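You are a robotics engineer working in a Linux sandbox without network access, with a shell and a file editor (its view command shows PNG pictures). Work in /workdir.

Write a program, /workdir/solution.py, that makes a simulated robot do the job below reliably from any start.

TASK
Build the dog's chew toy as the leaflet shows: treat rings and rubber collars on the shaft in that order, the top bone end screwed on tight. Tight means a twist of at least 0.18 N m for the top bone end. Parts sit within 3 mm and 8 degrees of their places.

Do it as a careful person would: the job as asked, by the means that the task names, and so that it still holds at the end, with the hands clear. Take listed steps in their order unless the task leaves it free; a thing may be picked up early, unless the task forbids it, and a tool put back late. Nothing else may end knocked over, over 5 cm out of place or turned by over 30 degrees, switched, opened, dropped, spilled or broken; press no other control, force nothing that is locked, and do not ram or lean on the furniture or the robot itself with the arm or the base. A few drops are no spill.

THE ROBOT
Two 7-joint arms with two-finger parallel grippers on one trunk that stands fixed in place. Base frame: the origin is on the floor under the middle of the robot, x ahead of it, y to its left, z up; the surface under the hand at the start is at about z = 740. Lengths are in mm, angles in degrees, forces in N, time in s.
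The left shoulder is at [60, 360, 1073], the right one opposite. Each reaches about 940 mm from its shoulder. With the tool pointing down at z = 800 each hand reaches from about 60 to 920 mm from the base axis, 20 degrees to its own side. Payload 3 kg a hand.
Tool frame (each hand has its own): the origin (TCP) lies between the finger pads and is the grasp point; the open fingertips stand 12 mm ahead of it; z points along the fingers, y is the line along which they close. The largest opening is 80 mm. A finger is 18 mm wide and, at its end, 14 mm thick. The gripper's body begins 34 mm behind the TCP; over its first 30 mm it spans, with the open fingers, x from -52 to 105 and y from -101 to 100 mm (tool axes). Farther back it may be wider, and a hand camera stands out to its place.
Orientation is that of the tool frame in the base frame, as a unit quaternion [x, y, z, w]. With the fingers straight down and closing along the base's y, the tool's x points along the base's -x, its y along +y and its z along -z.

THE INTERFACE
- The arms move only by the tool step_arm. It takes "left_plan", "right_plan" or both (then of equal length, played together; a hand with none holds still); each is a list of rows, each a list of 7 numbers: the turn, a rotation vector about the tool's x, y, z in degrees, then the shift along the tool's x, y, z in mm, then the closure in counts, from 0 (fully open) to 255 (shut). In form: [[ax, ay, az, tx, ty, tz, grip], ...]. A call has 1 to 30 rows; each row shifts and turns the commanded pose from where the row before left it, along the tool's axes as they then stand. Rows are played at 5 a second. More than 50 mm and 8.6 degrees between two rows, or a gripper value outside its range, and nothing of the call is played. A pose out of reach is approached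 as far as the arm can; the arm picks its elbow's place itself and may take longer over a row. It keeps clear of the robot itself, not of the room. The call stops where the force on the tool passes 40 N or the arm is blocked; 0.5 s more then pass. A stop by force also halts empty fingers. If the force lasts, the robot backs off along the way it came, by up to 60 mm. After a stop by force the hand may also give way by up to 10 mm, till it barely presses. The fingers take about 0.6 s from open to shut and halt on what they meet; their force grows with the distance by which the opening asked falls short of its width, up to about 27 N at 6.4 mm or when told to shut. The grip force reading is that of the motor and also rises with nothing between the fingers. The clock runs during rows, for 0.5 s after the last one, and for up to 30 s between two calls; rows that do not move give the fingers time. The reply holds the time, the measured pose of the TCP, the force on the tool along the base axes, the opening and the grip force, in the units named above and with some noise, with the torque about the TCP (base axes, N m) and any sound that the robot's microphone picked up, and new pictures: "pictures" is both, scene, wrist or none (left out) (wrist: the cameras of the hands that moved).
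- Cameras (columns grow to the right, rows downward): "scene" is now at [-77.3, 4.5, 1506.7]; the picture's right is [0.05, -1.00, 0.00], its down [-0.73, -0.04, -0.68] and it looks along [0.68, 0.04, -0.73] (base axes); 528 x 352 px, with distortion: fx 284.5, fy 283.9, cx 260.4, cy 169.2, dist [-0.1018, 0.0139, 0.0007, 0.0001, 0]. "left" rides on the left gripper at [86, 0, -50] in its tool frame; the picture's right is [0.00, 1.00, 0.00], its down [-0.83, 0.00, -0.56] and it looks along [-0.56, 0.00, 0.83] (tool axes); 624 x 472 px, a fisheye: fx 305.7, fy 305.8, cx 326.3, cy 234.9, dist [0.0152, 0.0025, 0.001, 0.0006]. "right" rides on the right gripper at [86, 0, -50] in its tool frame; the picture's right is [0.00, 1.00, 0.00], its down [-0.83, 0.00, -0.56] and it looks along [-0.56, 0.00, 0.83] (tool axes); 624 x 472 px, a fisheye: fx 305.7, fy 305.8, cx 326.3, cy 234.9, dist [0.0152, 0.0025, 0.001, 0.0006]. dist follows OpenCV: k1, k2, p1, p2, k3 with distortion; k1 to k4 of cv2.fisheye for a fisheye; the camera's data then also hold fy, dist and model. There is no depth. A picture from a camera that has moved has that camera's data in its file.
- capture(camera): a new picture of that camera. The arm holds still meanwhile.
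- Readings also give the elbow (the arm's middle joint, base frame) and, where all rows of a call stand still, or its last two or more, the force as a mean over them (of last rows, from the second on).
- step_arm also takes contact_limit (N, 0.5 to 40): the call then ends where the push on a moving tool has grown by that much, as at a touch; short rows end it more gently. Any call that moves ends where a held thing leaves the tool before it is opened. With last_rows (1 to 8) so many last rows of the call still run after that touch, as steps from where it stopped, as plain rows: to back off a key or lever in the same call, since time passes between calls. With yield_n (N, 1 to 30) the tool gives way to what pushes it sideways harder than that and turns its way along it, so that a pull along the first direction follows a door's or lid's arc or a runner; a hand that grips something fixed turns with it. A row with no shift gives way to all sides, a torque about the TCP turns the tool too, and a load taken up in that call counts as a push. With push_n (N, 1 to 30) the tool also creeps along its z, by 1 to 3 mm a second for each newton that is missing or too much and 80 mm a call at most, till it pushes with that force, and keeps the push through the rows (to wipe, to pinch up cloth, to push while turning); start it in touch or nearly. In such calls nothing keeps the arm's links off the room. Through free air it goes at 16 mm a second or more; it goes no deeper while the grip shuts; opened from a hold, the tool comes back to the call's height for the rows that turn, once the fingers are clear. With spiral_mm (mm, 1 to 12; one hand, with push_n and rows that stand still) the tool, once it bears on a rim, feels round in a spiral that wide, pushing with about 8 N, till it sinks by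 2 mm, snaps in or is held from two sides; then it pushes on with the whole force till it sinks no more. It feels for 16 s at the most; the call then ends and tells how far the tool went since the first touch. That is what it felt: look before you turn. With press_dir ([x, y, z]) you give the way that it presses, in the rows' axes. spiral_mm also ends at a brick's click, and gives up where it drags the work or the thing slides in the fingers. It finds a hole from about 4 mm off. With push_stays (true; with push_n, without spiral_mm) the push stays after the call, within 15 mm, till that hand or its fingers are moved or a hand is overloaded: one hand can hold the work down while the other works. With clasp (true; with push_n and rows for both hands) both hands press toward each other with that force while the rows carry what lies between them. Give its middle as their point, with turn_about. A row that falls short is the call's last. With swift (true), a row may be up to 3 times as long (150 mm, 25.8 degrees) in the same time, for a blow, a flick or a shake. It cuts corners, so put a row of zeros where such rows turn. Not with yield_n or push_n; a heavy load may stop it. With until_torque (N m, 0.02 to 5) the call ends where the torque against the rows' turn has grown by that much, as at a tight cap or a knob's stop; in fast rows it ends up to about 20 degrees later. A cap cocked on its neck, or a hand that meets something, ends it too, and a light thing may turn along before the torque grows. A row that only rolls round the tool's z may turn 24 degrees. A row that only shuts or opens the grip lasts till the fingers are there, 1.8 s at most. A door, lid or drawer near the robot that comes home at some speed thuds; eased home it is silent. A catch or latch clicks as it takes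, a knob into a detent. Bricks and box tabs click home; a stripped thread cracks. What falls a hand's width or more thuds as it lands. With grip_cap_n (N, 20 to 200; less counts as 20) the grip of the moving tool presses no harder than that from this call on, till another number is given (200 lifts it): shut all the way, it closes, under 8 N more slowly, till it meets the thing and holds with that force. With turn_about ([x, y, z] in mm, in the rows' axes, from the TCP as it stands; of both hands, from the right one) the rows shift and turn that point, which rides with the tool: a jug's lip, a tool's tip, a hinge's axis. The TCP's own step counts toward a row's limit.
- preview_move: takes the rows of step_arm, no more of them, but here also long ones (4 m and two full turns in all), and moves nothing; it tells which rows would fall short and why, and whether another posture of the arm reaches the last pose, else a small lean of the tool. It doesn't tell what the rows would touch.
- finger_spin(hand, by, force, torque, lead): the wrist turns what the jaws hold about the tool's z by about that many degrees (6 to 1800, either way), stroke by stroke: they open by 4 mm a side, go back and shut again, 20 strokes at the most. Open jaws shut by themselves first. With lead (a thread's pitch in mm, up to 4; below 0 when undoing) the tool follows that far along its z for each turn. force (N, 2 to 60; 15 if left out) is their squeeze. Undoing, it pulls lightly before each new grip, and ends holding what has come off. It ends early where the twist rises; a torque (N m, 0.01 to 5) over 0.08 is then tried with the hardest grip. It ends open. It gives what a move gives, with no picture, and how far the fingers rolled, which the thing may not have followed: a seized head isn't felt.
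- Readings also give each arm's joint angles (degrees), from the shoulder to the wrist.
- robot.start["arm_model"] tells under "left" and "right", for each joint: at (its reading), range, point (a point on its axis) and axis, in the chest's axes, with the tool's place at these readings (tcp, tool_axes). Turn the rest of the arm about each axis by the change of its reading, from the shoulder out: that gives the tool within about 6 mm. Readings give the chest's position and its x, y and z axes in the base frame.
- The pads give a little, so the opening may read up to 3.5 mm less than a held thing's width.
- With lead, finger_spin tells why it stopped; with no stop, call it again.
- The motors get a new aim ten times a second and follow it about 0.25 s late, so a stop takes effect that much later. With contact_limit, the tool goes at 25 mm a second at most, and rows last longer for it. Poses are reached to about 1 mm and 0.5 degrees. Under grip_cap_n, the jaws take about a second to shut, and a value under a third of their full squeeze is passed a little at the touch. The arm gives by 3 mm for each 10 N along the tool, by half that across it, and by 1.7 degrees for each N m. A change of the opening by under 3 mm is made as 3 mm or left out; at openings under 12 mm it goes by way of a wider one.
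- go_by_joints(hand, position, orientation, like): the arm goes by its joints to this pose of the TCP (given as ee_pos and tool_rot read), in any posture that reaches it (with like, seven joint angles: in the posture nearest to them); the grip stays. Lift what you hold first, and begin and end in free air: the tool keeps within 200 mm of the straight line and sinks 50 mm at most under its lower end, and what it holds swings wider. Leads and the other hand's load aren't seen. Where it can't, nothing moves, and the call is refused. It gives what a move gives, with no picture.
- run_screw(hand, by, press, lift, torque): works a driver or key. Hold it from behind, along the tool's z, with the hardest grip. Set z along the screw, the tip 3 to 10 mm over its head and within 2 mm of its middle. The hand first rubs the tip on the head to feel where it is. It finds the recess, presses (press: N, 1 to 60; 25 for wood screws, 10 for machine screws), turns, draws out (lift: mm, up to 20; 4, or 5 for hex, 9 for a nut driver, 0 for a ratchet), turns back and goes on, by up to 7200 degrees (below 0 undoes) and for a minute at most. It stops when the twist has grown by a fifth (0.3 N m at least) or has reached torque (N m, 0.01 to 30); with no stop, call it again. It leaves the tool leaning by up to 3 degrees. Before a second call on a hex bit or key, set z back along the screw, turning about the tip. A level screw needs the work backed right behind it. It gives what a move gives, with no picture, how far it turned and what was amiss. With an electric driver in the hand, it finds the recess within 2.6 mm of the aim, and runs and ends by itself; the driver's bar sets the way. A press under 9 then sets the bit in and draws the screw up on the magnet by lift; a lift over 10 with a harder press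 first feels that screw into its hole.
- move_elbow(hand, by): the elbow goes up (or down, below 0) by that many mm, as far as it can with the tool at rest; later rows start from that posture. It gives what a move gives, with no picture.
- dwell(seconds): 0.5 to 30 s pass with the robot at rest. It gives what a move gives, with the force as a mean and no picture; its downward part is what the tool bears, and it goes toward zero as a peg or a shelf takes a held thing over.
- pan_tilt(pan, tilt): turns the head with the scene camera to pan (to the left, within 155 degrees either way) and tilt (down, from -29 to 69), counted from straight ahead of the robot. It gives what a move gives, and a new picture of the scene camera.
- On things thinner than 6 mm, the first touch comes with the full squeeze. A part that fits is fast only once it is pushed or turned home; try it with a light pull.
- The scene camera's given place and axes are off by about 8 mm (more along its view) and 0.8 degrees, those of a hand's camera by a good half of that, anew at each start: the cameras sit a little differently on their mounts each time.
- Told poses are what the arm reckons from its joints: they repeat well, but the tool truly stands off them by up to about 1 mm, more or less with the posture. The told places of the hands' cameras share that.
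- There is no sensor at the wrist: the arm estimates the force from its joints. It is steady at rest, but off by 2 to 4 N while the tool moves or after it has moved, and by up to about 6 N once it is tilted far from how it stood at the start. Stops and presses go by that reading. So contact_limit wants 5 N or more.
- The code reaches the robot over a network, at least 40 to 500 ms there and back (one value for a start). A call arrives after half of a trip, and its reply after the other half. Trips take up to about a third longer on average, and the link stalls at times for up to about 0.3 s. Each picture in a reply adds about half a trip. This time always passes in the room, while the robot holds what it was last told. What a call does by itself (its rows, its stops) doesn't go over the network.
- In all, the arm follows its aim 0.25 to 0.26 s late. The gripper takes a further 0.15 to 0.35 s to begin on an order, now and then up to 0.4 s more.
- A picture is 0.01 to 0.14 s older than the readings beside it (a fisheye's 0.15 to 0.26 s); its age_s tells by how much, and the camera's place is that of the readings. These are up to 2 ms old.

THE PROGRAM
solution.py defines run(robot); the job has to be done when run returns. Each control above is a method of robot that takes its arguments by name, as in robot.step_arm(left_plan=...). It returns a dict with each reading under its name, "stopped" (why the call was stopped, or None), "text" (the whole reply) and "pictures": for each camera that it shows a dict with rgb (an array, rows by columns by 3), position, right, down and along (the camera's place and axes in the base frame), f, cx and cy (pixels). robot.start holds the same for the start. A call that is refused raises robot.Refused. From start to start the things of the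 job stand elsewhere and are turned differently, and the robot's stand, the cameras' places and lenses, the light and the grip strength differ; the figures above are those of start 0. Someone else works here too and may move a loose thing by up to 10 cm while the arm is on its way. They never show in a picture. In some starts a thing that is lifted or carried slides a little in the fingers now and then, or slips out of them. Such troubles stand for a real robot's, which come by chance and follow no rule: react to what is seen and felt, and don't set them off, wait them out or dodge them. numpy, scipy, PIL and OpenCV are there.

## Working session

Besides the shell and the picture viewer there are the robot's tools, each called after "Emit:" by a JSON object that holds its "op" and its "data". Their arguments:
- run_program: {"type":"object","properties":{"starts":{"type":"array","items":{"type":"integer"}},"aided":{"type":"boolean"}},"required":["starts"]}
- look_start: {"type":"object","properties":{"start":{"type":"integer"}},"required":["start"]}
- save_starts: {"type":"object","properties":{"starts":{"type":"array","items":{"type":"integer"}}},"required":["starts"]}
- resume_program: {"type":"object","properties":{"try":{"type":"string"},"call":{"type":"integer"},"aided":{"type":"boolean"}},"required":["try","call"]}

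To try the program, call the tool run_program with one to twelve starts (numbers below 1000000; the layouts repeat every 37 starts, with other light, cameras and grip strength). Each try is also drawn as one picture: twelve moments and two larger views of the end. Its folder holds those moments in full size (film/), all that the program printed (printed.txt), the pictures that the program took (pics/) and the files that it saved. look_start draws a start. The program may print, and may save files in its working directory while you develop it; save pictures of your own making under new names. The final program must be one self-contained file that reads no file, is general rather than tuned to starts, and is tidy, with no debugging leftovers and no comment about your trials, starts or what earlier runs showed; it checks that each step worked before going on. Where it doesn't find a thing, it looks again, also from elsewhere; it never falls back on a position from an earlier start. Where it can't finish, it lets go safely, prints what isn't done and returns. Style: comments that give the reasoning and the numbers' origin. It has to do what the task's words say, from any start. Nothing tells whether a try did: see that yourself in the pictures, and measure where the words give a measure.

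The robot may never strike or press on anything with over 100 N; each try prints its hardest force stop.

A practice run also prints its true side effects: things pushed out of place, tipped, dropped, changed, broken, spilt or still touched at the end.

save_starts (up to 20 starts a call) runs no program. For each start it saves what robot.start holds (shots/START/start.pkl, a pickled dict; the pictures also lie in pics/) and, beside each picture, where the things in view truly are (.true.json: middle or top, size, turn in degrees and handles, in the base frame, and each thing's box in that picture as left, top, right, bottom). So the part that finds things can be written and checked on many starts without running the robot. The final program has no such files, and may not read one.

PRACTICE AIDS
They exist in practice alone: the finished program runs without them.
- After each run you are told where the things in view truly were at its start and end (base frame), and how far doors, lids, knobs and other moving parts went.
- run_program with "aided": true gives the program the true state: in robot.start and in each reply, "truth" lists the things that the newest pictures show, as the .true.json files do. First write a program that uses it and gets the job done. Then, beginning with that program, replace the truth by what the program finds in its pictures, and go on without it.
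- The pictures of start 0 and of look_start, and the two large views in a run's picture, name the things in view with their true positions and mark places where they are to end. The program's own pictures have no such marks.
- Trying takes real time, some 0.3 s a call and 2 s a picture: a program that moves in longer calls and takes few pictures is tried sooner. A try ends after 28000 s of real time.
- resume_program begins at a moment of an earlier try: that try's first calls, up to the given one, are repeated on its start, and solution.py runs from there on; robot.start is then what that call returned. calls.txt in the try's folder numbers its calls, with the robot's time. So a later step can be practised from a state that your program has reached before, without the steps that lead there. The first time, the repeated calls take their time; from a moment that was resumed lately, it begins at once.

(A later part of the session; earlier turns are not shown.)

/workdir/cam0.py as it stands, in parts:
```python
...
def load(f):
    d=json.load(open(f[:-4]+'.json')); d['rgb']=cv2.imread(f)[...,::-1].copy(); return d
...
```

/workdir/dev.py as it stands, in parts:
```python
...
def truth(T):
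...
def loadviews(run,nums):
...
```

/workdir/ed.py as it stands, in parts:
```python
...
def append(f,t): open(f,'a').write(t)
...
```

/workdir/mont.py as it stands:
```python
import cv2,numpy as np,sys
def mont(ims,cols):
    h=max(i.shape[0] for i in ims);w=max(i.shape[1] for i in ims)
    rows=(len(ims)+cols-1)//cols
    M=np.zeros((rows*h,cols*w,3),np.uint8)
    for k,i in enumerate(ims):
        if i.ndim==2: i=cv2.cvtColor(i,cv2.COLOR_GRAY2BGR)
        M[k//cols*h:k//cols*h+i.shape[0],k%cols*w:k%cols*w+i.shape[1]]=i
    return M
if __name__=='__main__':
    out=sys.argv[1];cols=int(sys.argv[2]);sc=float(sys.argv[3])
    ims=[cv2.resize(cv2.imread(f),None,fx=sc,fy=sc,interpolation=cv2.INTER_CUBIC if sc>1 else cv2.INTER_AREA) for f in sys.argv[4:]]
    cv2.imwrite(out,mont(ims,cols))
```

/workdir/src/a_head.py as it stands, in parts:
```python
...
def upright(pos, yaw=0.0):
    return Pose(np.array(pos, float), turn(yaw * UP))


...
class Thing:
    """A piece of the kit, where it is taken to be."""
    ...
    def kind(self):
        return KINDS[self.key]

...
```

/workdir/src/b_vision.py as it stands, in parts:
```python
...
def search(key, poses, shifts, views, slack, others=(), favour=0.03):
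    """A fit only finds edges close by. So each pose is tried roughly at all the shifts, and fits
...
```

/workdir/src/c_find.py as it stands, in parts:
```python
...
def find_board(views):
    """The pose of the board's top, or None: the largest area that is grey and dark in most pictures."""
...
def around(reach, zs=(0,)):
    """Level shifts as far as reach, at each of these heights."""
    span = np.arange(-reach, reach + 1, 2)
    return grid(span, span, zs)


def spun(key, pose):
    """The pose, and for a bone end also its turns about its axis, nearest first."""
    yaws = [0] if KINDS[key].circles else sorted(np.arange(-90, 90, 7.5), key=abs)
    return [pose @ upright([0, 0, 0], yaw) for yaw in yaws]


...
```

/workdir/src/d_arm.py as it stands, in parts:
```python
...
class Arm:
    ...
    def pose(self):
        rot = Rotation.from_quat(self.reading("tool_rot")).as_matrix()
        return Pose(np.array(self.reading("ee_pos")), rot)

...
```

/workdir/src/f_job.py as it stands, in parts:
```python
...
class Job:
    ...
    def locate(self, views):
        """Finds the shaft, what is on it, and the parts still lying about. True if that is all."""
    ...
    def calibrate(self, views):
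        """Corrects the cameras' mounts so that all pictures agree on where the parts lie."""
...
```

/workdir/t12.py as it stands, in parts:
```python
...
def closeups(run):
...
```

```bash
cd /workdir; grep -n "raise_toy" runs/032_start113/log.txt; n=$(grep -n "raise_toy" runs/032_start113/log.txt | head -1 | cut -d: -f1); sed -n "$n,\$p" runs/032_start113/log.txt | cut -c1-220 | grep -v "search\|feel_to\|sink_to" | head -110; cat runs/032_start113/printed.txt
```

```text
913: 898.5 c477    raise_toy toy@[668.2  -5.6 776.7] y7.5 t89.8
 898.5 c477    raise_toy toy@[668.2  -5.6 776.7] y7.5 t89.8
 898.5 c477      left.travel [ 420.  500. 1030.] y-0.0 t0.0
 931.9 c478        ->  q[-54, -30, 32, 151, 18, 57, -36] sw17 
 931.9 c478      right.travel [722.    2.8 821.6] y9.0 t1.8
 938.7 c481        ->  q[20, 57, 14, 69, -16, 57, 27] sw-14 
 938.7 c481      take right toy@[668.2  -5.6 776.7] y7.5 t89.8 grip(c0 gap72.0 [ 0.   0.  54.5] y-85.0 t90.0)
 941.4 c482          -> False [722.1   3.1 786.2] y8.9 t1.6 F[0.2, -0.1, 0.9] M[-0.24, -0.14, 0.03] gap71.4 gf0.0 q[20, 60, 13, 68, -16, 54, 28] sw-14 w-65 
 945.8 c486          ->  [722.    3.4 777.2] y9.1 t1.6 F[-0.9, 0.4, 0.4] M[-0.21, -0.19, 0.16] gap71.4 gf0.0 q[20, 62, 13, 67, -16, 54, 28] sw-14 w-65 
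 945.8 c486        right.set_fingers 0.00
 947.9 c487          ->  [721.9   3.3 777.2] y9.1 t1.6 F[-1.0, 0.4, 0.4] M[-0.18, -0.18, 0.18] gap48.4 gf36.9 q[20, 62, 13, 67, -16, 54, 28] sw-14 w-65 
 947.9 c487        ->  [721.9   3.3 777.2] y9.1 t1.6 F[-1.0, 0.4, 0.4] M[-0.18, -0.18, 0.18] gap48.4 gf36.9 q[20, 62, 13, 67, -16, 54, 28] sw-14 w-65 
 947.9 c487      right.travel [625.    0.  876.5] y90.0 t90.0
 960.4 c491        ->  q[-46, 99, 75, 111, 11, 24, -117] sw-90 
 960.4 c492      confirm_hold right v78
 960.4 c492        ->  [55.8 -0.3  0.1] y5.8 t89.4  
 963.0 c493      grip_top left
 963.0 c493        left.travel [ 625.6    0.4 1003.1] y-0.0 t0.0
 966.9 c494          ->  q[-11, 37, 55, 93, -33, 67, 52] sw-33 
 966.9 c494        see_toy left
 966.9 c495          confirm top@[625.6   0.4 942.6] y-0.0 t0.0 v79 [8] slack=[6]
 966.9 c495            -> 8.97 top@[626.4  -0.3 942.3] y-10.4 t0.3 err[ 0.4 -0.4  0.3] yaw0.6 truetilt1 
 966.9 c495          base_under_top v79 820.64
 966.9 c495            -> shaft@[625.7  -0.1 820.6] y172.3 t0.0  
 966.9 c495          ->  shaft@[625.7  -0.1 820.6] y172.3 t0.0 err[ 0.7 -1.1 -0.4] yaw-2.7 truetilt1 top top@[626.4  -0.3 942.3] y-10.4 t0.3 err[ 0.4 -0.4  0.3] yaw0.6 truetilt1 rel -3 
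 966.9 c495        take left top@[626.4  -0.3 942.3] y-10.4 t0.0 grip(c0 gap48.0 [ 0.   0.  18.5] y-0.0 t0.0)
 971.5 c496            -> False [626.2  -0.2 972.3] y-10.4 t0.4 F[1.1, 0.1, -1.1] M[-0.29, 0.28, -0.08] gap59.3 gf0.0 q[-12, 40, 55, 94, -35, 64, 42] sw-35 w67 
 975.8 c500            ->  [626.5  -0.9 960. ] y-10.4 t0.4 F[-1.8, 0.8, -1.3] M[-0.32, -0.19, 0.03] gap59.3 gf0.0 q[-11, 41, 54, 95, -36, 63, 43] sw-35 w67 
 975.8 c500          left.set_fingers 0.00
 978.1 c501            ->  [626.5  -0.9 960.2] y-10.4 t0.2 F[-1.5, 0.9, -1.0] M[-0.07, -0.24, -0.04] gap33.5 gf37.5 q[-11, 41, 54, 95, -36, 64, 43] sw-35 w67 
 978.1 c501          ->  [626.5  -0.9 960.2] y-10.4 t0.2 F[-1.5, 0.9, -1.0] M[-0.07, -0.24, -0.04] gap33.5 gf37.5 q[-11, 41, 54, 95, -36, 64, 43] sw-35 w67 
 978.1 c501        -> left  
 978.1 c501      right.withdraw
 978.1 c501        right.set_fingers 62.40
 980.2 c502          ->  [625.1   0.3 875.7] y90.3 t89.4 F[1.2, 1.3, 0.1] M[-0.11, -0.31, 0.28] gap62.4 gf0.1 q[-45, 98, 75, 111, 13, 25, -118] sw-89 w13 
 981.9 c503        ->  [625.5 -70.4 875.4] y90.2 t89.4 F[1.6, 1.8, 0.5] M[-0.25, -0.13, 0.3] gap62.4 gf0.0 q[-51, 86, 70, 114, 29, 34, -128] sw-75 w18 
 981.9 c503      stand_toy left 874.00
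 981.9 c504        confirm_hold left v80
 981.9 c504          ->  [ 0.6  0.2 17.5] y-0.2 t0.3 err[0.  0.3 0.6] yaw0.7 truetilt1 
 981.9 c504        left.set_down 874.00
 987.3 c505            -> False [626.5  -0.7 896.7] y-10.4 t0.2 F[-1.4, 1.2, -0.6] M[-0.23, -0.15, 0.14] gap33.5 gf37.1 q[-9, 46, 50, 96, -41, 58, 45] sw-37 w67 
 989.4 c506            -> False [626.6  -1.3 892.2] y-10.4 t0.5 F[-2.7, 2.8, 1.2] M[-0.19, -0.21, 0.06] gap33.5 gf37.3 q[-8, 46, 50, 96, -41, 58, 46] sw-37 w67 
 989.4 c506          left.set_fingers 50.00
 992.2 c507            ->  [626.9  -1.  889.7] y-10.4 t0.1 F[-0.7, 1.8, -2.2] M[-0.49, 0.0, 0.1] gap49.5 gf0.1 q[-8, 46, 50, 96, -41, 57, 45] sw-37 w67 
 993.7 c508          ->  [626.3  -1.7 934.5] y-10.4 t0.2 F[-0.6, 0.4, -0.9] M[-0.05, 0.01, -0.12] gap49.5 gf0.0 q[-10, 43, 53, 96, -38, 61, 44] sw-36 w67 
 993.7 c508    !! the shaft is not to be seen standing on its board
 993.7 c508  stand_back
 993.7 c508    right.withdraw
 993.7 c508      right.set_fingers 76.40
 995.6 c509        ->  [625.5 -70.4 875.4] y90.3 t89.4 F[1.4, 2.1, 0.8] M[-0.31, -0.06, 0.37] gap76.4 gf0.1 q[-51, 86, 70, 114, 29, 34, -128] sw-74 w18 
 997.3 c510      ->  [ 625.5 -139.9  874.6] y90.3 t89.4 F[0.9, 2.7, 1.1] M[-0.43, -0.07, 0.22] gap76.4 gf0.1 q[-59, 83, 68, 115, 27, 41, -127] sw-71 w24 
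 997.3 c510  look_around 1
 997.3 c510    survey 1
 997.3 c510      left.travel [ 420.  500. 1030.] y-0.0 t0.0
1002.3 c512        ->  q[-137, 51, 121, 148, -45, 71, 14] sw-46 
1002.3 c513      JOINTS left [-26.5, -26.1, 5.3, 151.3, 2.7, 54.4, -23.4]
1007.9 c513      right.travel [ 620. -170. 1065.] y-60.0 t0.0
1018.0 c519        !! the right arm falls short of its goal
1018.0 c519      !! the right arm falls short of its goal
1018.0 c519    !! the right arm falls short of its goal
1018.0 c519  stand_back
1018.0 c519  look_around 2
1018.0 c519    survey 2
1018.0 c519      right.travel [ 720.  -60. 1035.] y-60.0 t0.0
1021.5 c523        !! the right arm falls short of its goal
1021.5 c523      !! the right arm falls short of its goal
1021.5 c523    !! the right arm falls short of its goal
1021.5 c523  stand_back
1021.5 c523  look_around 3
1021.5 c523    survey 0
1021.5 c523      right.travel [ 690. -110. 1005.] y-60.0 t0.0
1025.1 c527        !! the right arm falls short of its goal
1025.1 c527      !! the right arm falls short of its goal
1025.1 c527    !! the right arm falls short of its goal
1025.1 c527  stand_back
1025.1 c527  look_around 4
1025.1 c527    survey 1
1025.1 c527      right.travel [ 620. -170. 1065.] y-60.0 t0.0
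1028.7 c531        !! the right arm falls short of its goal
1028.7 c531      !! the right arm falls short of its goal
1028.7 c531    !! the right arm falls short of its goal
1028.7 c531  stand_back
1028.7 c531  look_around 5
1028.7 c531    survey 2
1028.7 c531      right.travel [ 720.  -60. 1035.] y-60.0 t0.0
1032.2 c535        !! the right arm falls short of its goal
1032.2 c535      !! the right arm falls short of its goal
1032.2 c535    !! the right arm falls short of its goal
1032.2 c535  stand_back
1032.2 c535  look_around 6
1032.2 c535    survey 0
1032.2 c535      right.travel [ 690. -110. 1005.] y-60.0 t0.0
1035.8 c539        !! the right arm falls short of its goal
1035.8 c539      !! the right arm falls short of its goal
1035.8 c539    !! the right arm falls short of its goal
1035.8 c539  stand_back
1035.8 c539  look_around 7
1035.8 c539    survey 1
1035.8 c539      right.travel [ 620. -170. 1065.] y-60.0 t0.0
1039.4 c543        !! the right arm falls short of its goal
1039.4 c543      !! the right arm falls short of its goal
1039.4 c543    !! the right arm falls short of its goal
1039.4 c543  leave
1039.4 c543    stand_back
1039.4 c543    right.travel [ 420. -500. 1030.] y-0.0 t0.0
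1043.7 c547      !! the right arm falls short of its goal
1043.7 c547    stand_back
1043.7 c547  END cpu 127.681511833 MB 207
the rawhide ring is on the shaft
the blue collar is on the shaft
the sweet potato ring is on the shaft
the green collar is on the shaft
the sweet potato ring is on the shaft
the purple collar is on the shaft
the rawhide ring is on the shaft
the red collar is on the shaft
the top bone end is not where it was
the shaft is not to be seen standing on its board
the right arm falls short of its goal
the right arm falls short of its goal
the right arm falls short of its goal
the right arm falls short of its goal
the right arm falls short of its goal
the right arm falls short of its goal
the right arm falls short of its goal
the right arm falls short of its goal
not done: stand the toy upright
```

```bash
cd /workdir; cat exp_resume.py; echo ------; cat exp_fall.py; echo -----; cat exp_drag.py; echo ----; cat t12.py; cat dev.py; python3 - <<'E'
import pickle
s=pickle.load(open('/workdir/shots/0/start.pkl','rb'))
m=s['arm_model']['left']
print(m['range'])
E
```

```text
def run(robot):
    import pickle,glob
    r=_Robot(robot); now=robot.start; r.start=pickle.load(open(f'/workdir/shots/{_N}/start.pkl','rb'))
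    job=Job(r); job.link.readings=now; _S['job']=job
    for arm in job.arms: arm.opening=arm.gap
    job.count=_COUNT
    try: job.build(); job.leave(); print(job.report()); _log('END')
    except Exception: _log(_tb.format_exc()); raise
------

def run(robot):
    import pickle,glob
    r=_Robot(robot); now=robot.start; r.start=pickle.load(open(f'/workdir/shots/{_N}/start.pkl','rb'))
    job=Job(r); job.link.readings=now; _S['job']=job
    for arm in job.arms:
        d=[d for d in (pickle.load(open(f,'rb')) for f in sorted(glob.glob(f'/workdir/runs/{_RUN}/v*.pkl'))) if d['arm']==arm.name][-1]
        vars(arm.mount).update(d['mount']); arm.opening=arm.gap
    views=job.survey(0); job.board=find_board(views); job.count=8; job.locate(views)
    job.place=job.shaft.pose; job.snug=job.top_angle+20; job.twist=0.6
    arm=job.takers()[0]; p=job.shaft.pose.pos; way=upright([0,0,0],_WAY).out([1,0,0])
    if _MODE=='push':
        arm.set_fingers(0); job.bring(arm,tool_pose(p+150*UP-75*way,arm.bearing(p)))
        arm.go(tool_pose(p+150*UP+70*way,arm.bearing(p)),step=10)
    else:
        arm=job.grip_top(); arm.go(arm.pose.shifted(61*UP)); arm.load=None; arm.set_fingers(70)
    _log('MESS done')
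    global PATIENCE; PATIENCE=3; job.build(); job.leave(); print(job.report()); _log('END')
-----

def run(robot):
    import pickle,glob
    r=_Robot(robot); now=robot.start; r.start=pickle.load(open(f'/workdir/shots/{_N}/start.pkl','rb'))
    job=Job(r); job.link.readings=now; _S['job']=job
    arm=[a for a in job.arms if a.name==_ARM][0]; arm.opening=0
    def where():
        T=r.capture(camera=arm.name)['truth']; t=[t for t in T if t['name']=='top bone end'][0]; return np.array(t['centre'],float),t['yaw']
    rot=arm.pose.rot; arm.go(arm.pose.shifted(30*UP)); p,y=where(); off=np.array(_OFF)
    for k,(push,step) in enumerate(_TRIALS):
        way=np.array(_WAY)*(-1)**k
        tool=Pose(p+13*UP+off,rot)
        arm.go(tool.shifted(8*UP)); arm.feel_to(tool.shifted(-2*UP),step=1.2,limit=5); start=arm.pose
        st=arm.play(arm.path(start,start.shifted(way),step),push_n=push,press_dir=(-UP@start.rot).tolist())
        s=f"push {push} step {step} hand {arm.pose.pos-start.pos} F{arm.reading('contact_force')} {st and st[:40]}"
        arm.go(arm.pose.shifted(30*UP)); q,z=where(); print(s,'top',q-p,z-y); p,y=q,z
----
from dev import *
import re,os
def closeups(run):
    L=open(run+'/log.txt').read().split('\n')
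    for l in L:
        m=re.search(r'confirm (\w+)@\[(.*?)\] y(\S+) t0.0 v(\d+)',l)
        if not m or m.group(1) in('shaft',) or 'slack' in l: continue
        n=int(m.group(4)); d=pickle.load(open(f'{run}/v{n:03d}.pkl','rb')); tool=Pose(*d['tool'])
        if tool.pos[2]>825: continue
        pic=d['pic']; pic['rgb']=cv2.imread(f'{run}/v{n:03d}.png')[...,::-1].copy()
        mo=Mount(None); vars(mo).update(d['mount']); v=View(pic,tool,d['gap'],mo); v.truth=d['truth']
        yield d['arm'],Thing(m.group(1),upright(np.array(m.group(2).split(),float),float(m.group(3)))),v
if __name__=='__main__':
  for run in sorted(glob.glob('runs/024*')+glob.glob('runs/030*')+glob.glob('runs/032*')):
    R={'right':[],'left':[]}; M={}
    for arm,t,v in closeups(run):
        fit([t],[v],[6,6,4,.01,.01,10],reaches=(8,6,4,3,2.5,2.5)); M[arm]=v.mount.shift[2]
        T=[u for u in truth(v.truth or []) if u.key==t.key]
        if t.quality>0.6 and T and t.kind.solids is not COLLAR:
            u=min(T,key=lambda u:np.linalg.norm(u.pose.pos-t.pose.pos)); R[arm].append((t.pose.pos-u.pose.pos)@v.tool.rot)
    print(run[5:].ljust(14),*[f'{a} {np.median(R[a],axis=0).round(1) if R[a] else None} mz {M.get(a,0):.1f}'.ljust(40) for a in R])
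import glob,json,cv2,numpy as np,sys
def src(): return ''.join(open(f).read() for f in sorted(glob.glob('/workdir/src/[a-y]_*.py')))
exec(compile(src(),'src','exec'),globals())
from mont import mont
np.set_printoptions(precision=2,suppress=True,linewidth=200)
NAMES={'bone shaft':'shaft','top bone end':'top','rawhide ring':'rawhide','sweet potato ring':'potato',**{c+' rubber collar':c for c in('blue','green','purple','red')}}
a_=np.radians(34.2); MA=np.array([[0,1,0],[-np.cos(a_),0,-np.sin(a_)],[-np.sin(a_),0,np.cos(a_)]]).T
def oldview(f,mount,gap=80):
    d=json.load(open(f[:-4]+'.json')); d['rgb']=cv2.imread(f)[...,::-1].copy()
    R=np.array([d['right'],d['down'],d['along']]).T@MA.T
    v=View(d,Pose(np.array(d['position'])-R@mount.place,R),gap,mount); v.file=f; return v
def truth(T):
    out=[]
    for t in T:
        if t['name'] in NAMES:
            c=np.array(t['centre'],float); h=t['size'][2]
            R=turn([0,-t['tilt'],0])@turn([0,0,t['yaw']])
            p=c-R[:,2]*h/2
            if not t['tilt'] and abs(p[2]-752)<1.1: p[2]=752
            out.append(Thing(NAMES[t['name']],Pose(p,R)))
    return out
def draw(v,things,others=(),s=3,crop=None,size=None):
    im=cv2.resize(np.clip(v.rgb[...,::-1]*1.2,0,255).astype(np.uint8),None,fx=s,fy=s,interpolation=cv2.INTER_CUBIC); A=[]
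    for t in things:
        P,N=visible_outline(t,v,others or things)
        px=(v.pixels(P)+.5)*s-.5; A.append(px)
        for p in px: cv2.circle(im,(int(p[0]*16),int(p[1]*16)),14,(255,255,0),-1,cv2.LINE_AA,4)
    if crop:
        A=np.concatenate(A)
        if not len(A): return np.zeros((size,size,3),np.uint8)
        c=(A.min(0)+A.max(0))/2; r=np.ptp(A,axis=0).max()/2+crop*s
        im=cv2.getRectSubPix(im,(int(2*r),int(2*r)),tuple(c))
        if size: im=cv2.resize(im,(size,size),interpolation=cv2.INTER_AREA)
    return im

import pickle
def loadviews(run,nums):
    mounts={}; out=[]
    for n in nums:
        d=pickle.load(open(f'{run}/v{n:03d}.pkl','rb')); pic=d['pic']; pic['rgb']=cv2.imread(f'{run}/v{n:03d}.png')[...,::-1].copy()
        if d['arm'] not in mounts:
            late=[pickle.load(open(f,'rb')) for f in sorted(glob.glob(run+'/v*.pkl'))]
            m=Mount(None); vars(m).update([l for l in late if l['arm']==d['arm']][-1]['mount']); mounts[d['arm']]=m
        v=View(pic,Pose(*d['tool']),d['gap'],mounts[d['arm']]); v.truth=d['truth']; v.n=n; out.append(v)
    return out
[[-164.0, 164.0], [-99.0, 99.0], [-164.0, 164.0], [6.0, 174.0], [-164.0, 164.0], [-33.0, 179.0], [-209.0, 119.0]]
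```

```bash
cd /workdir; cat t7.py; cat > t13.py <<'E'
from dev import *
import re,os,time
from t12 import closeups
class J(Job):
    def __init__(s,views):
        class A: pass
        s.arms=[]
        for m in dict.fromkeys(v.mount for v in views):
            a=A(); a.mount=m; a.load=None; s.arms.append(a); m.shift=np.zeros(3); m.twist=np.zeros(3)
        s.board=s.shaft=s.place=s.top=s.snug=s.twist=None; s.loose=[]; s.count=0
def score(run,M):
    R={'right':[],'left':[]}; Q={'right':[],'left':[]}
    for arm,t,v in closeups(run):
        if t.kind.solids is COLLAR: continue
        v.mount=M[arm]; p=t.pose
        fit([t],[v],[6,6,4,.01,.01,10],reaches=(8,6,4,3,2.5,2.5))
        if t.quality>0.6: R[arm].append(t.pose.pos[2]-p.pos[2])
    return ' '.join(f'{a[0]} dz{np.median(R[a]) if R[a] else np.nan:5.1f} mz{M[a].shift[2]:5.1f}' for a in R)
for run in sys.argv[1:]:
    views=loadviews(run,range(1,7)); j=J(views); j.calibrate(views)
    M={'right':views[0].mount,'left':views[-1].mount}; out=[score(run,M)]
    for k in range(2):
        j.locate(views); things=[t for t in (j.shaft,*j.loose) if t and t.flat]
        fit(things,views,LYING,j.loose,(4,3,2.5,2.5,2.5),list(M.values())); out.append(score(run,M))
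    print(run[5:].ljust(13),' | '.join(out),flush=True)
E
(python3 t13.py runs/032_start{428,105,111,113,118,160} > /tmp/a1.txt 2>&1 &) ; timeout 560 python3 t13.py runs/032_start{199,236,273,311,350,389}; cat /tmp/a1.txt
```

```text
# offline: all surveys of the given runs through locate
from dev import *
import time,re
def surveys(run):
    P=[(int(f[-7:-4]),pickle.load(open(f,'rb'))) for f in sorted(glob.glob(run+'/v*.pkl'))]
    S=[(n,d['arm']) for n,d in P if min(abs(d['tool'][0][2]-z) for z in(1005,1065,1035))<2.5 and (abs(abs(Pose(*d['tool']).yaw)-60)<2 or abs(abs(Pose(*d['tool']).yaw)-90)<2 or abs(Pose(*d['tool']).tilt-8)<1)]
    return [[n for n,_ in S[i:i+6]] for i in range(len(S)-5) if [a for _,a in S[i:i+6]]==['right']*3+['left']*3 and S[i+5][0]-S[i][0]==5]
class J(Job):
    def __init__(s): s.arms=[]; s.shaft=s.top=s.snug=s.twist=None; s.count=0; s.loose=[]
def report(run,nums,board,verbose=False):
    V=loadviews(run,nums); T={}
    for v in V:
        for t in v.truth or []:
            if t['name'] in NAMES: T[(t['name'],tuple(np.round(np.array(t['centre'])/30)))]=t
    T=list({(t['name'],tuple(t['centre'])):t for t in T.values()}.values())
    sh=[t for t in T if t['name']=='bone shaft'][-1]
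    j=J(); j.board=board
    j.count=min(8,len({(t['name'],round(t['centre'][2]/6)) for t in T if t is not sh and 'bone' not in t['name'] and np.hypot(*np.subtract(t['centre'],sh['centre'])[:2])<5}))
    t0=time.time(); ok=j.locate(V); s=''
    for t in [j.shaft,j.top,*j.loose]:
        if t:
            c=t.pose.out(t.height/2*UP); u=min([u for u in T if NAMES[u['name']]==t.key],key=lambda u:np.linalg.norm(c-u['centre']))
            e=np.linalg.norm(c-u['centre']); y=abs(wrap(t.pose.yaw-u['yaw'],180)) if not t.kind.circles else 0
            if verbose or e>2.2 or y>3 or not(t.flat or t is j.top) or t.quality<0.55 or u['tilt']%180: s+=f" [{t.key} q{t.quality:.2f} e{e:.1f} y{y:.0f} z{t.pose.pos[2]:.0f} t{t.pose.tilt:.0f}/{u['tilt']}]"
    print(run[5:],nums[0],'count',j.count,ok,len(j.loose),'shaft q%.2f'%(j.shaft.quality if j.shaft else 0),'%.0fs'%(time.time()-t0),s,flush=True)
if __name__=='__main__':
  for run in sys.argv[1:]:
    S=surveys(run); V=loadviews(run,S[0]); board=find_board(V)
    for nums in S[:5]: report(run,nums,board)
032_start199  r dz  0.5 mz -0.7 l dz  1.4 mz -0.9 | r dz  0.5 mz -0.7 l dz  1.4 mz -0.9 | r dz  0.5 mz -0.7 l dz  1.4 mz -0.9
032_start236  r dz  0.4 mz -5.6 l dz  0.4 mz -1.6 | r dz  0.4 mz -5.5 l dz  0.3 mz -1.6 | r dz  0.3 mz -5.5 l dz  0.3 mz -1.6
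032_start273  r dz  0.5 mz -0.7 l dz -0.2 mz -6.1 | r dz  0.4 mz -0.7 l dz -0.2 mz -6.1 | r dz  0.4 mz -0.7 l dz -0.2 mz -6.1
032_start311  r dz  0.3 mz -2.1 l dz  0.6 mz -7.4 | r dz  0.2 mz -2.1 l dz  0.5 mz -7.4 | r dz  0.3 mz -2.1 l dz  0.5 mz -7.4
032_start350  r dz  0.3 mz -1.2 l dz  0.3 mz  0.9 | r dz  0.3 mz -1.2 l dz  0.2 mz  0.9 | r dz  0.3 mz -1.2 l dz  0.2 mz  0.9
032_start389  r dz  0.2 mz -2.9 l dz -0.4 mz -1.5 | r dz  0.2 mz -2.9 l dz -0.4 mz -1.5 | r dz  0.2 mz -2.9 l dz -0.4 mz -1.5
032_start428  r dz -3.2 mz 10.6 l dz -1.8 mz -3.1 | r dz -3.3 mz 10.7 l dz -1.8 mz -3.1 | r dz -3.3 mz 10.7 l dz -1.8 mz -3.1
032_start105  r dz  0.9 mz  9.2 l dz  1.5 mz -4.2 | r dz  0.9 mz  9.2 l dz  1.5 mz -4.2 | r dz  0.9 mz  9.2 l dz  1.5 mz -4.2
032_start111  r dz -0.7 mz -4.3 l dz  0.1 mz -1.1 | r dz -0.7 mz -4.3 l dz  0.1 mz -1.1 | r dz -0.7 mz -4.3 l dz  0.1 mz -1.1
032_start113  r dz  0.7 mz  1.6 l dz  0.9 mz 10.3 | r dz  0.8 mz  1.4 l dz  0.9 mz 10.4 | r dz  0.8 mz  1.4 l dz  0.9 mz 10.4
032_start118  r dz  0.2 mz  7.5 l dz  0.8 mz -2.5 | r dz  0.2 mz  7.5 l dz  0.8 mz -2.5 | r dz  0.2 mz  7.5 l dz  0.7 mz -2.5
```

```bash
cd /workdir; cat > t14.py <<'E'
from dev import *
import re
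for run in sys.argv[1:]:
    L=open(run+'/log.txt').read().split('\n'); out=[]
    for l in L:
        m=re.search(r'confirm (\w+)@\[(.*?)\] y(\S+) t0.0 v(\d+) \[(\d+)\]',l)
        if not m or 'slack' in l: continue
        key=m.group(1); n=int(m.group(4)); v,=loadviews(run,[n]); T=truth(v.truth or [])
        t=Thing(key,upright(np.array(m.group(2).split(),float),float(m.group(3))))
        C=[u for u in T if u.key==key]
        if not C: continue
        u=min(C,key=lambda u:np.linalg.norm(u.pose.pos-t.pose.pos))
        if np.linalg.norm(u.pose.pos-t.pose.pos)>10: continue
        others=[o for o in T if o is not u]
        a=search(key,spun(key,t.pose),around(16),[v],LYING,others)
        b=Thing(key,a.pose); fit([b],[v],[6,6,2,.01,.01,10],others,(8,6,4,3,2.5,2.5))
        ea,eb=((x.pose.pos-u.pose.pos)@v.tool.rot for x in(a,b))
        out.append((key,v.tool.pos[2],a.quality,b.quality,*ea[:2],*eb[:2],b.pose.pos[2]-a.pose.pos[2]))
    for name,sel in(('disc',lambda k:k not in('top','shaft')),('top',lambda k:k=='top'),('shaft',lambda k:k=='shaft')):
        A=np.array([o[1:] for o in out if sel(o[0])])
        if len(A): print(run[5:].ljust(13),name.ljust(5),len(A),'qfix %.2f min %.2f qfree %.2f min %.2f'%(A[:,1].mean(),A[:,1].min(),A[:,2].mean(),A[:,2].min()),'gain>.1:',(A[:,2]>A[:,1]+.1).sum(),'ex fix %.1f±%.1f free %.1f±%.1f dz %.1f±%.1f'%(A[:,3].mean(),A[:,3].std(),A[:,5].mean(),A[:,5].std(),A[:,7].mean(),A[:,7].std()),flush=True)
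E
(python3 t14.py runs/032_start{428,105,111,113} > /tmp/a1.txt 2>&1 &) ; timeout 560 python3 t14.py runs/032_start{199,236,273,311}; sleep 5; cat /tmp/a1.txt
```

```text
032_start199  disc  20 qfix 0.79 min 0.57 qfree 0.83 min 0.64 gain>.1: 2 ex fix -0.4±0.5 free 0.7±0.4 dz 1.4±0.6
032_start199  top   7 qfix 0.92 min 0.72 qfree 0.96 min 0.95 gain>.1: 1 ex fix 0.2±0.4 free 0.5±0.5 dz 0.8±0.3
032_start199  shaft 11 qfix 0.91 min 0.80 qfree 0.91 min 0.80 gain>.1: 0 ex fix 0.7±0.2 free 0.8±0.3 dz 0.4±0.6
032_start236  disc  19 qfix 0.83 min 0.75 qfree 0.84 min 0.79 gain>.1: 0 ex fix -0.1±0.5 free 0.4±0.4 dz 0.6±0.4
032_start236  top   5 qfix 0.93 min 0.92 qfree 0.93 min 0.92 gain>.1: 0 ex fix 0.2±0.5 free 0.3±0.4 dz 0.2±0.2
032_start236  shaft 11 qfix 0.87 min 0.79 qfree 0.87 min 0.81 gain>.1: 0 ex fix 0.7±0.2 free 0.7±0.3 dz -0.1±0.2
032_start273  disc  22 qfix 0.78 min 0.60 qfree 0.79 min 0.64 gain>.1: 0 ex fix -0.4±0.3 free 0.4±0.5 dz 0.9±0.6
032_start273  top   14 qfix 0.94 min 0.92 qfree 0.94 min 0.92 gain>.1: 0 ex fix -0.1±0.4 free -0.3±0.4 dz -0.2±0.2
032_start273  shaft 11 qfix 0.89 min 0.80 qfree 0.90 min 0.80 gain>.1: 0 ex fix 0.3±0.2 free 0.1±0.2 dz -0.6±0.4
032_start311  disc  20 qfix 0.84 min 0.65 qfree 0.86 min 0.72 gain>.1: 0 ex fix -0.5±0.3 free 0.2±0.4 dz 0.9±0.5
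032_start311  top   4 qfix 0.90 min 0.85 qfree 0.91 min 0.85 gain>.1: 0 ex fix 0.5±0.3 free 0.6±0.1 dz 0.3±0.3
032_start311  shaft 12 qfix 0.93 min 0.89 qfree 0.92 min 0.88 gain>.1: 0 ex fix 0.6±0.3 free 0.6±0.5 dz 0.2±0.5
032_start428  disc  22 qfix 0.71 min 0.41 qfree 0.85 min 0.72 gain>.1: 10 ex fix 1.0±1.2 free -0.5±0.7 dz -1.7±0.9
032_start428  top   6 qfix 0.55 min 0.38 qfree 0.95 min 0.93 gain>.1: 6 ex fix 1.2±1.7 free -0.5±0.4 dz -2.9±0.6
032_start428  shaft 13 qfix 0.78 min 0.64 qfree 0.90 min 0.79 gain>.1: 8 ex fix 0.0±0.5 free -0.8±0.6 dz -2.5±0.9
032_start105  disc  18 qfix 0.77 min 0.66 qfree 0.82 min 0.74 gain>.1: 4 ex fix -0.7±0.4 free 0.7±0.3 dz 1.6±0.5
032_start105  top   2 qfix 0.88 min 0.81 qfree 0.96 min 0.96 gain>.1: 1 ex fix 1.6±0.2 free 1.9±0.1 dz 0.8±0.1
032_start105  shaft 11 qfix 0.89 min 0.81 qfree 0.89 min 0.83 gain>.1: 0 ex fix -0.0±0.4 free 0.0±0.3 dz 0.1±0.2
032_start111  disc  18 qfix 0.77 min 0.58 qfree 0.78 min 0.58 gain>.1: 0 ex fix -0.2±0.6 free 0.2±0.5 dz 0.4±0.7
032_start111  top   4 qfix 0.69 min 0.49 qfree 0.89 min 0.86 gain>.1: 3 ex fix 1.0±0.3 free 0.4±0.4 dz -1.7±0.3
032_start111  shaft 11 qfix 0.88 min 0.75 qfree 0.88 min 0.74 gain>.1: 0 ex fix 0.2±0.3 free -0.2±0.3 dz -0.9±0.2
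032_start113  disc  18 qfix 0.83 min 0.68 qfree 0.86 min 0.78 gain>.1: 2 ex fix -0.9±0.4 free 0.1±0.4 dz 1.1±0.4
032_start113  top   2 qfix 0.88 min 0.81 qfree 0.95 min 0.94 gain>.1: 1 ex fix 0.1±0.0 free 0.3±0.1 dz 0.5±0.2
032_start113  shaft 11 qfix 0.91 min 0.83 qfree 0.91 min 0.83 gain>.1: 0 ex fix -0.3±0.5 free -0.3±0.4 dz -0.0±0.3
```

```bash
cd /workdir; cat > a_.py <<'E'
from t7 import *
for run,(r,l) in (('runs/032_start428',(0,0)),('runs/032_start428',(-3,-2.3)),('runs/032_start311',(0,0)),('runs/032_start311',(3,-3))):
    V=loadviews(run,range(1,7)); V[0].mount.shift=V[0].mount.shift+[0,0,r]; V[-1].mount.shift=V[-1].mount.shift+[0,0,l]
    j=J(); j.board=find_board(V); ok=j.locate(V)
    print(run,r,l,ok,[f'{t.key[:3]} {t.quality:.2f}{"" if t.flat else "!"}' for t in [j.shaft,*j.loose]],flush=True)
E
python3 a_.py; for r in runs/032*; do echo $r $(grep " rel " $r/log.txt | sed 's/.*top top@.*err\[\(.*\)\] yaw.*/\1/' | awk '{printf "%s ",$3}'); done
```

```text
runs/032_start428 0 0 True ['sha 0.82', 'raw 0.82', 'raw 0.79', 'blu 0.86', 'pot 0.83', 'pot 0.77', 'gre 0.69', 'pur 0.83', 'red 0.89', 'top 0.90']
runs/032_start428 -3 -2.3 True ['sha 0.78', 'raw 0.81!', 'raw 0.79!', 'blu 0.88!', 'pot 0.84!', 'pot 0.77!', 'gre 0.66', 'pur 0.83!', 'red 0.90!', 'top 0.73']
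runs/032_start311 0 0 True ['sha 0.86', 'raw 0.88', 'raw 0.81', 'blu 0.77', 'pot 0.86', 'pot 0.81', 'gre 0.77', 'pur 0.66', 'red 0.79', 'top 0.94']
runs/032_start311 3 -3 True ['sha 0.78', 'raw 0.68!', 'raw 0.68', 'blu 0.60', 'pot 0.68!', 'pot 0.62', 'gre 0.73', 'pur 0.50', 'red 0.57', 'top 0.75']
runs/032_start105 0.7 0.3 1.1 0.7 0.5 0.2 1.3 0.3 1. 0.3 -0.2
runs/032_start111 -1.5 -0.5 -1.1 -1.2 -1.5 -1.4 -1. -0.8 -0.9 -1.2 -1.3
runs/032_start113 -0.3 0.1 -0. 0. -0.4 0.3 -0.7 -0.7 -0.3 -0.3 0.3
runs/032_start118 0.1 -0.2 0.7 0.4 0.3 -0.2 0.5 0.8 0. -0.2
runs/032_start160 0.1 0.3 0.8 0.5 0.5 0.4 0.3 0.4 0.2 -0.4
runs/032_start199 0.6 0.4 1.2 0.8 0.9 0.5 1.1 0.2 0.5 0.4
runs/032_start236 -0.3 -0.6 0.4 0.3 -0.1 -0.4 0.3 -0.2 -0.4 -0.3
runs/032_start273 -0.4 -0.9 -0.1 -0.4 -0.3 -0.5 0.3 -0.9 -0.5 -0.6
runs/032_start311 0. -0.2 0.7 0.3 0.2 -0. 0.9 0. -0.4 -0.1 -0.
runs/032_start350 -1.1 -0.1 -0.3 -0.7 -0.7 -0.1 -0.8 -0.9 -0.6 -0.7 -0.6
runs/032_start389 -0.9 -0.1 -0. -0.1 -1. -0.2 -0.2 -1.2 0.2 -2. -0.1 -0.3 0.4
runs/032_start428 -1.9 -2.2 -1.6 -2. -1.9 -2.3 -2.3 -1.4 -1.7 -2.6 -1.9
```

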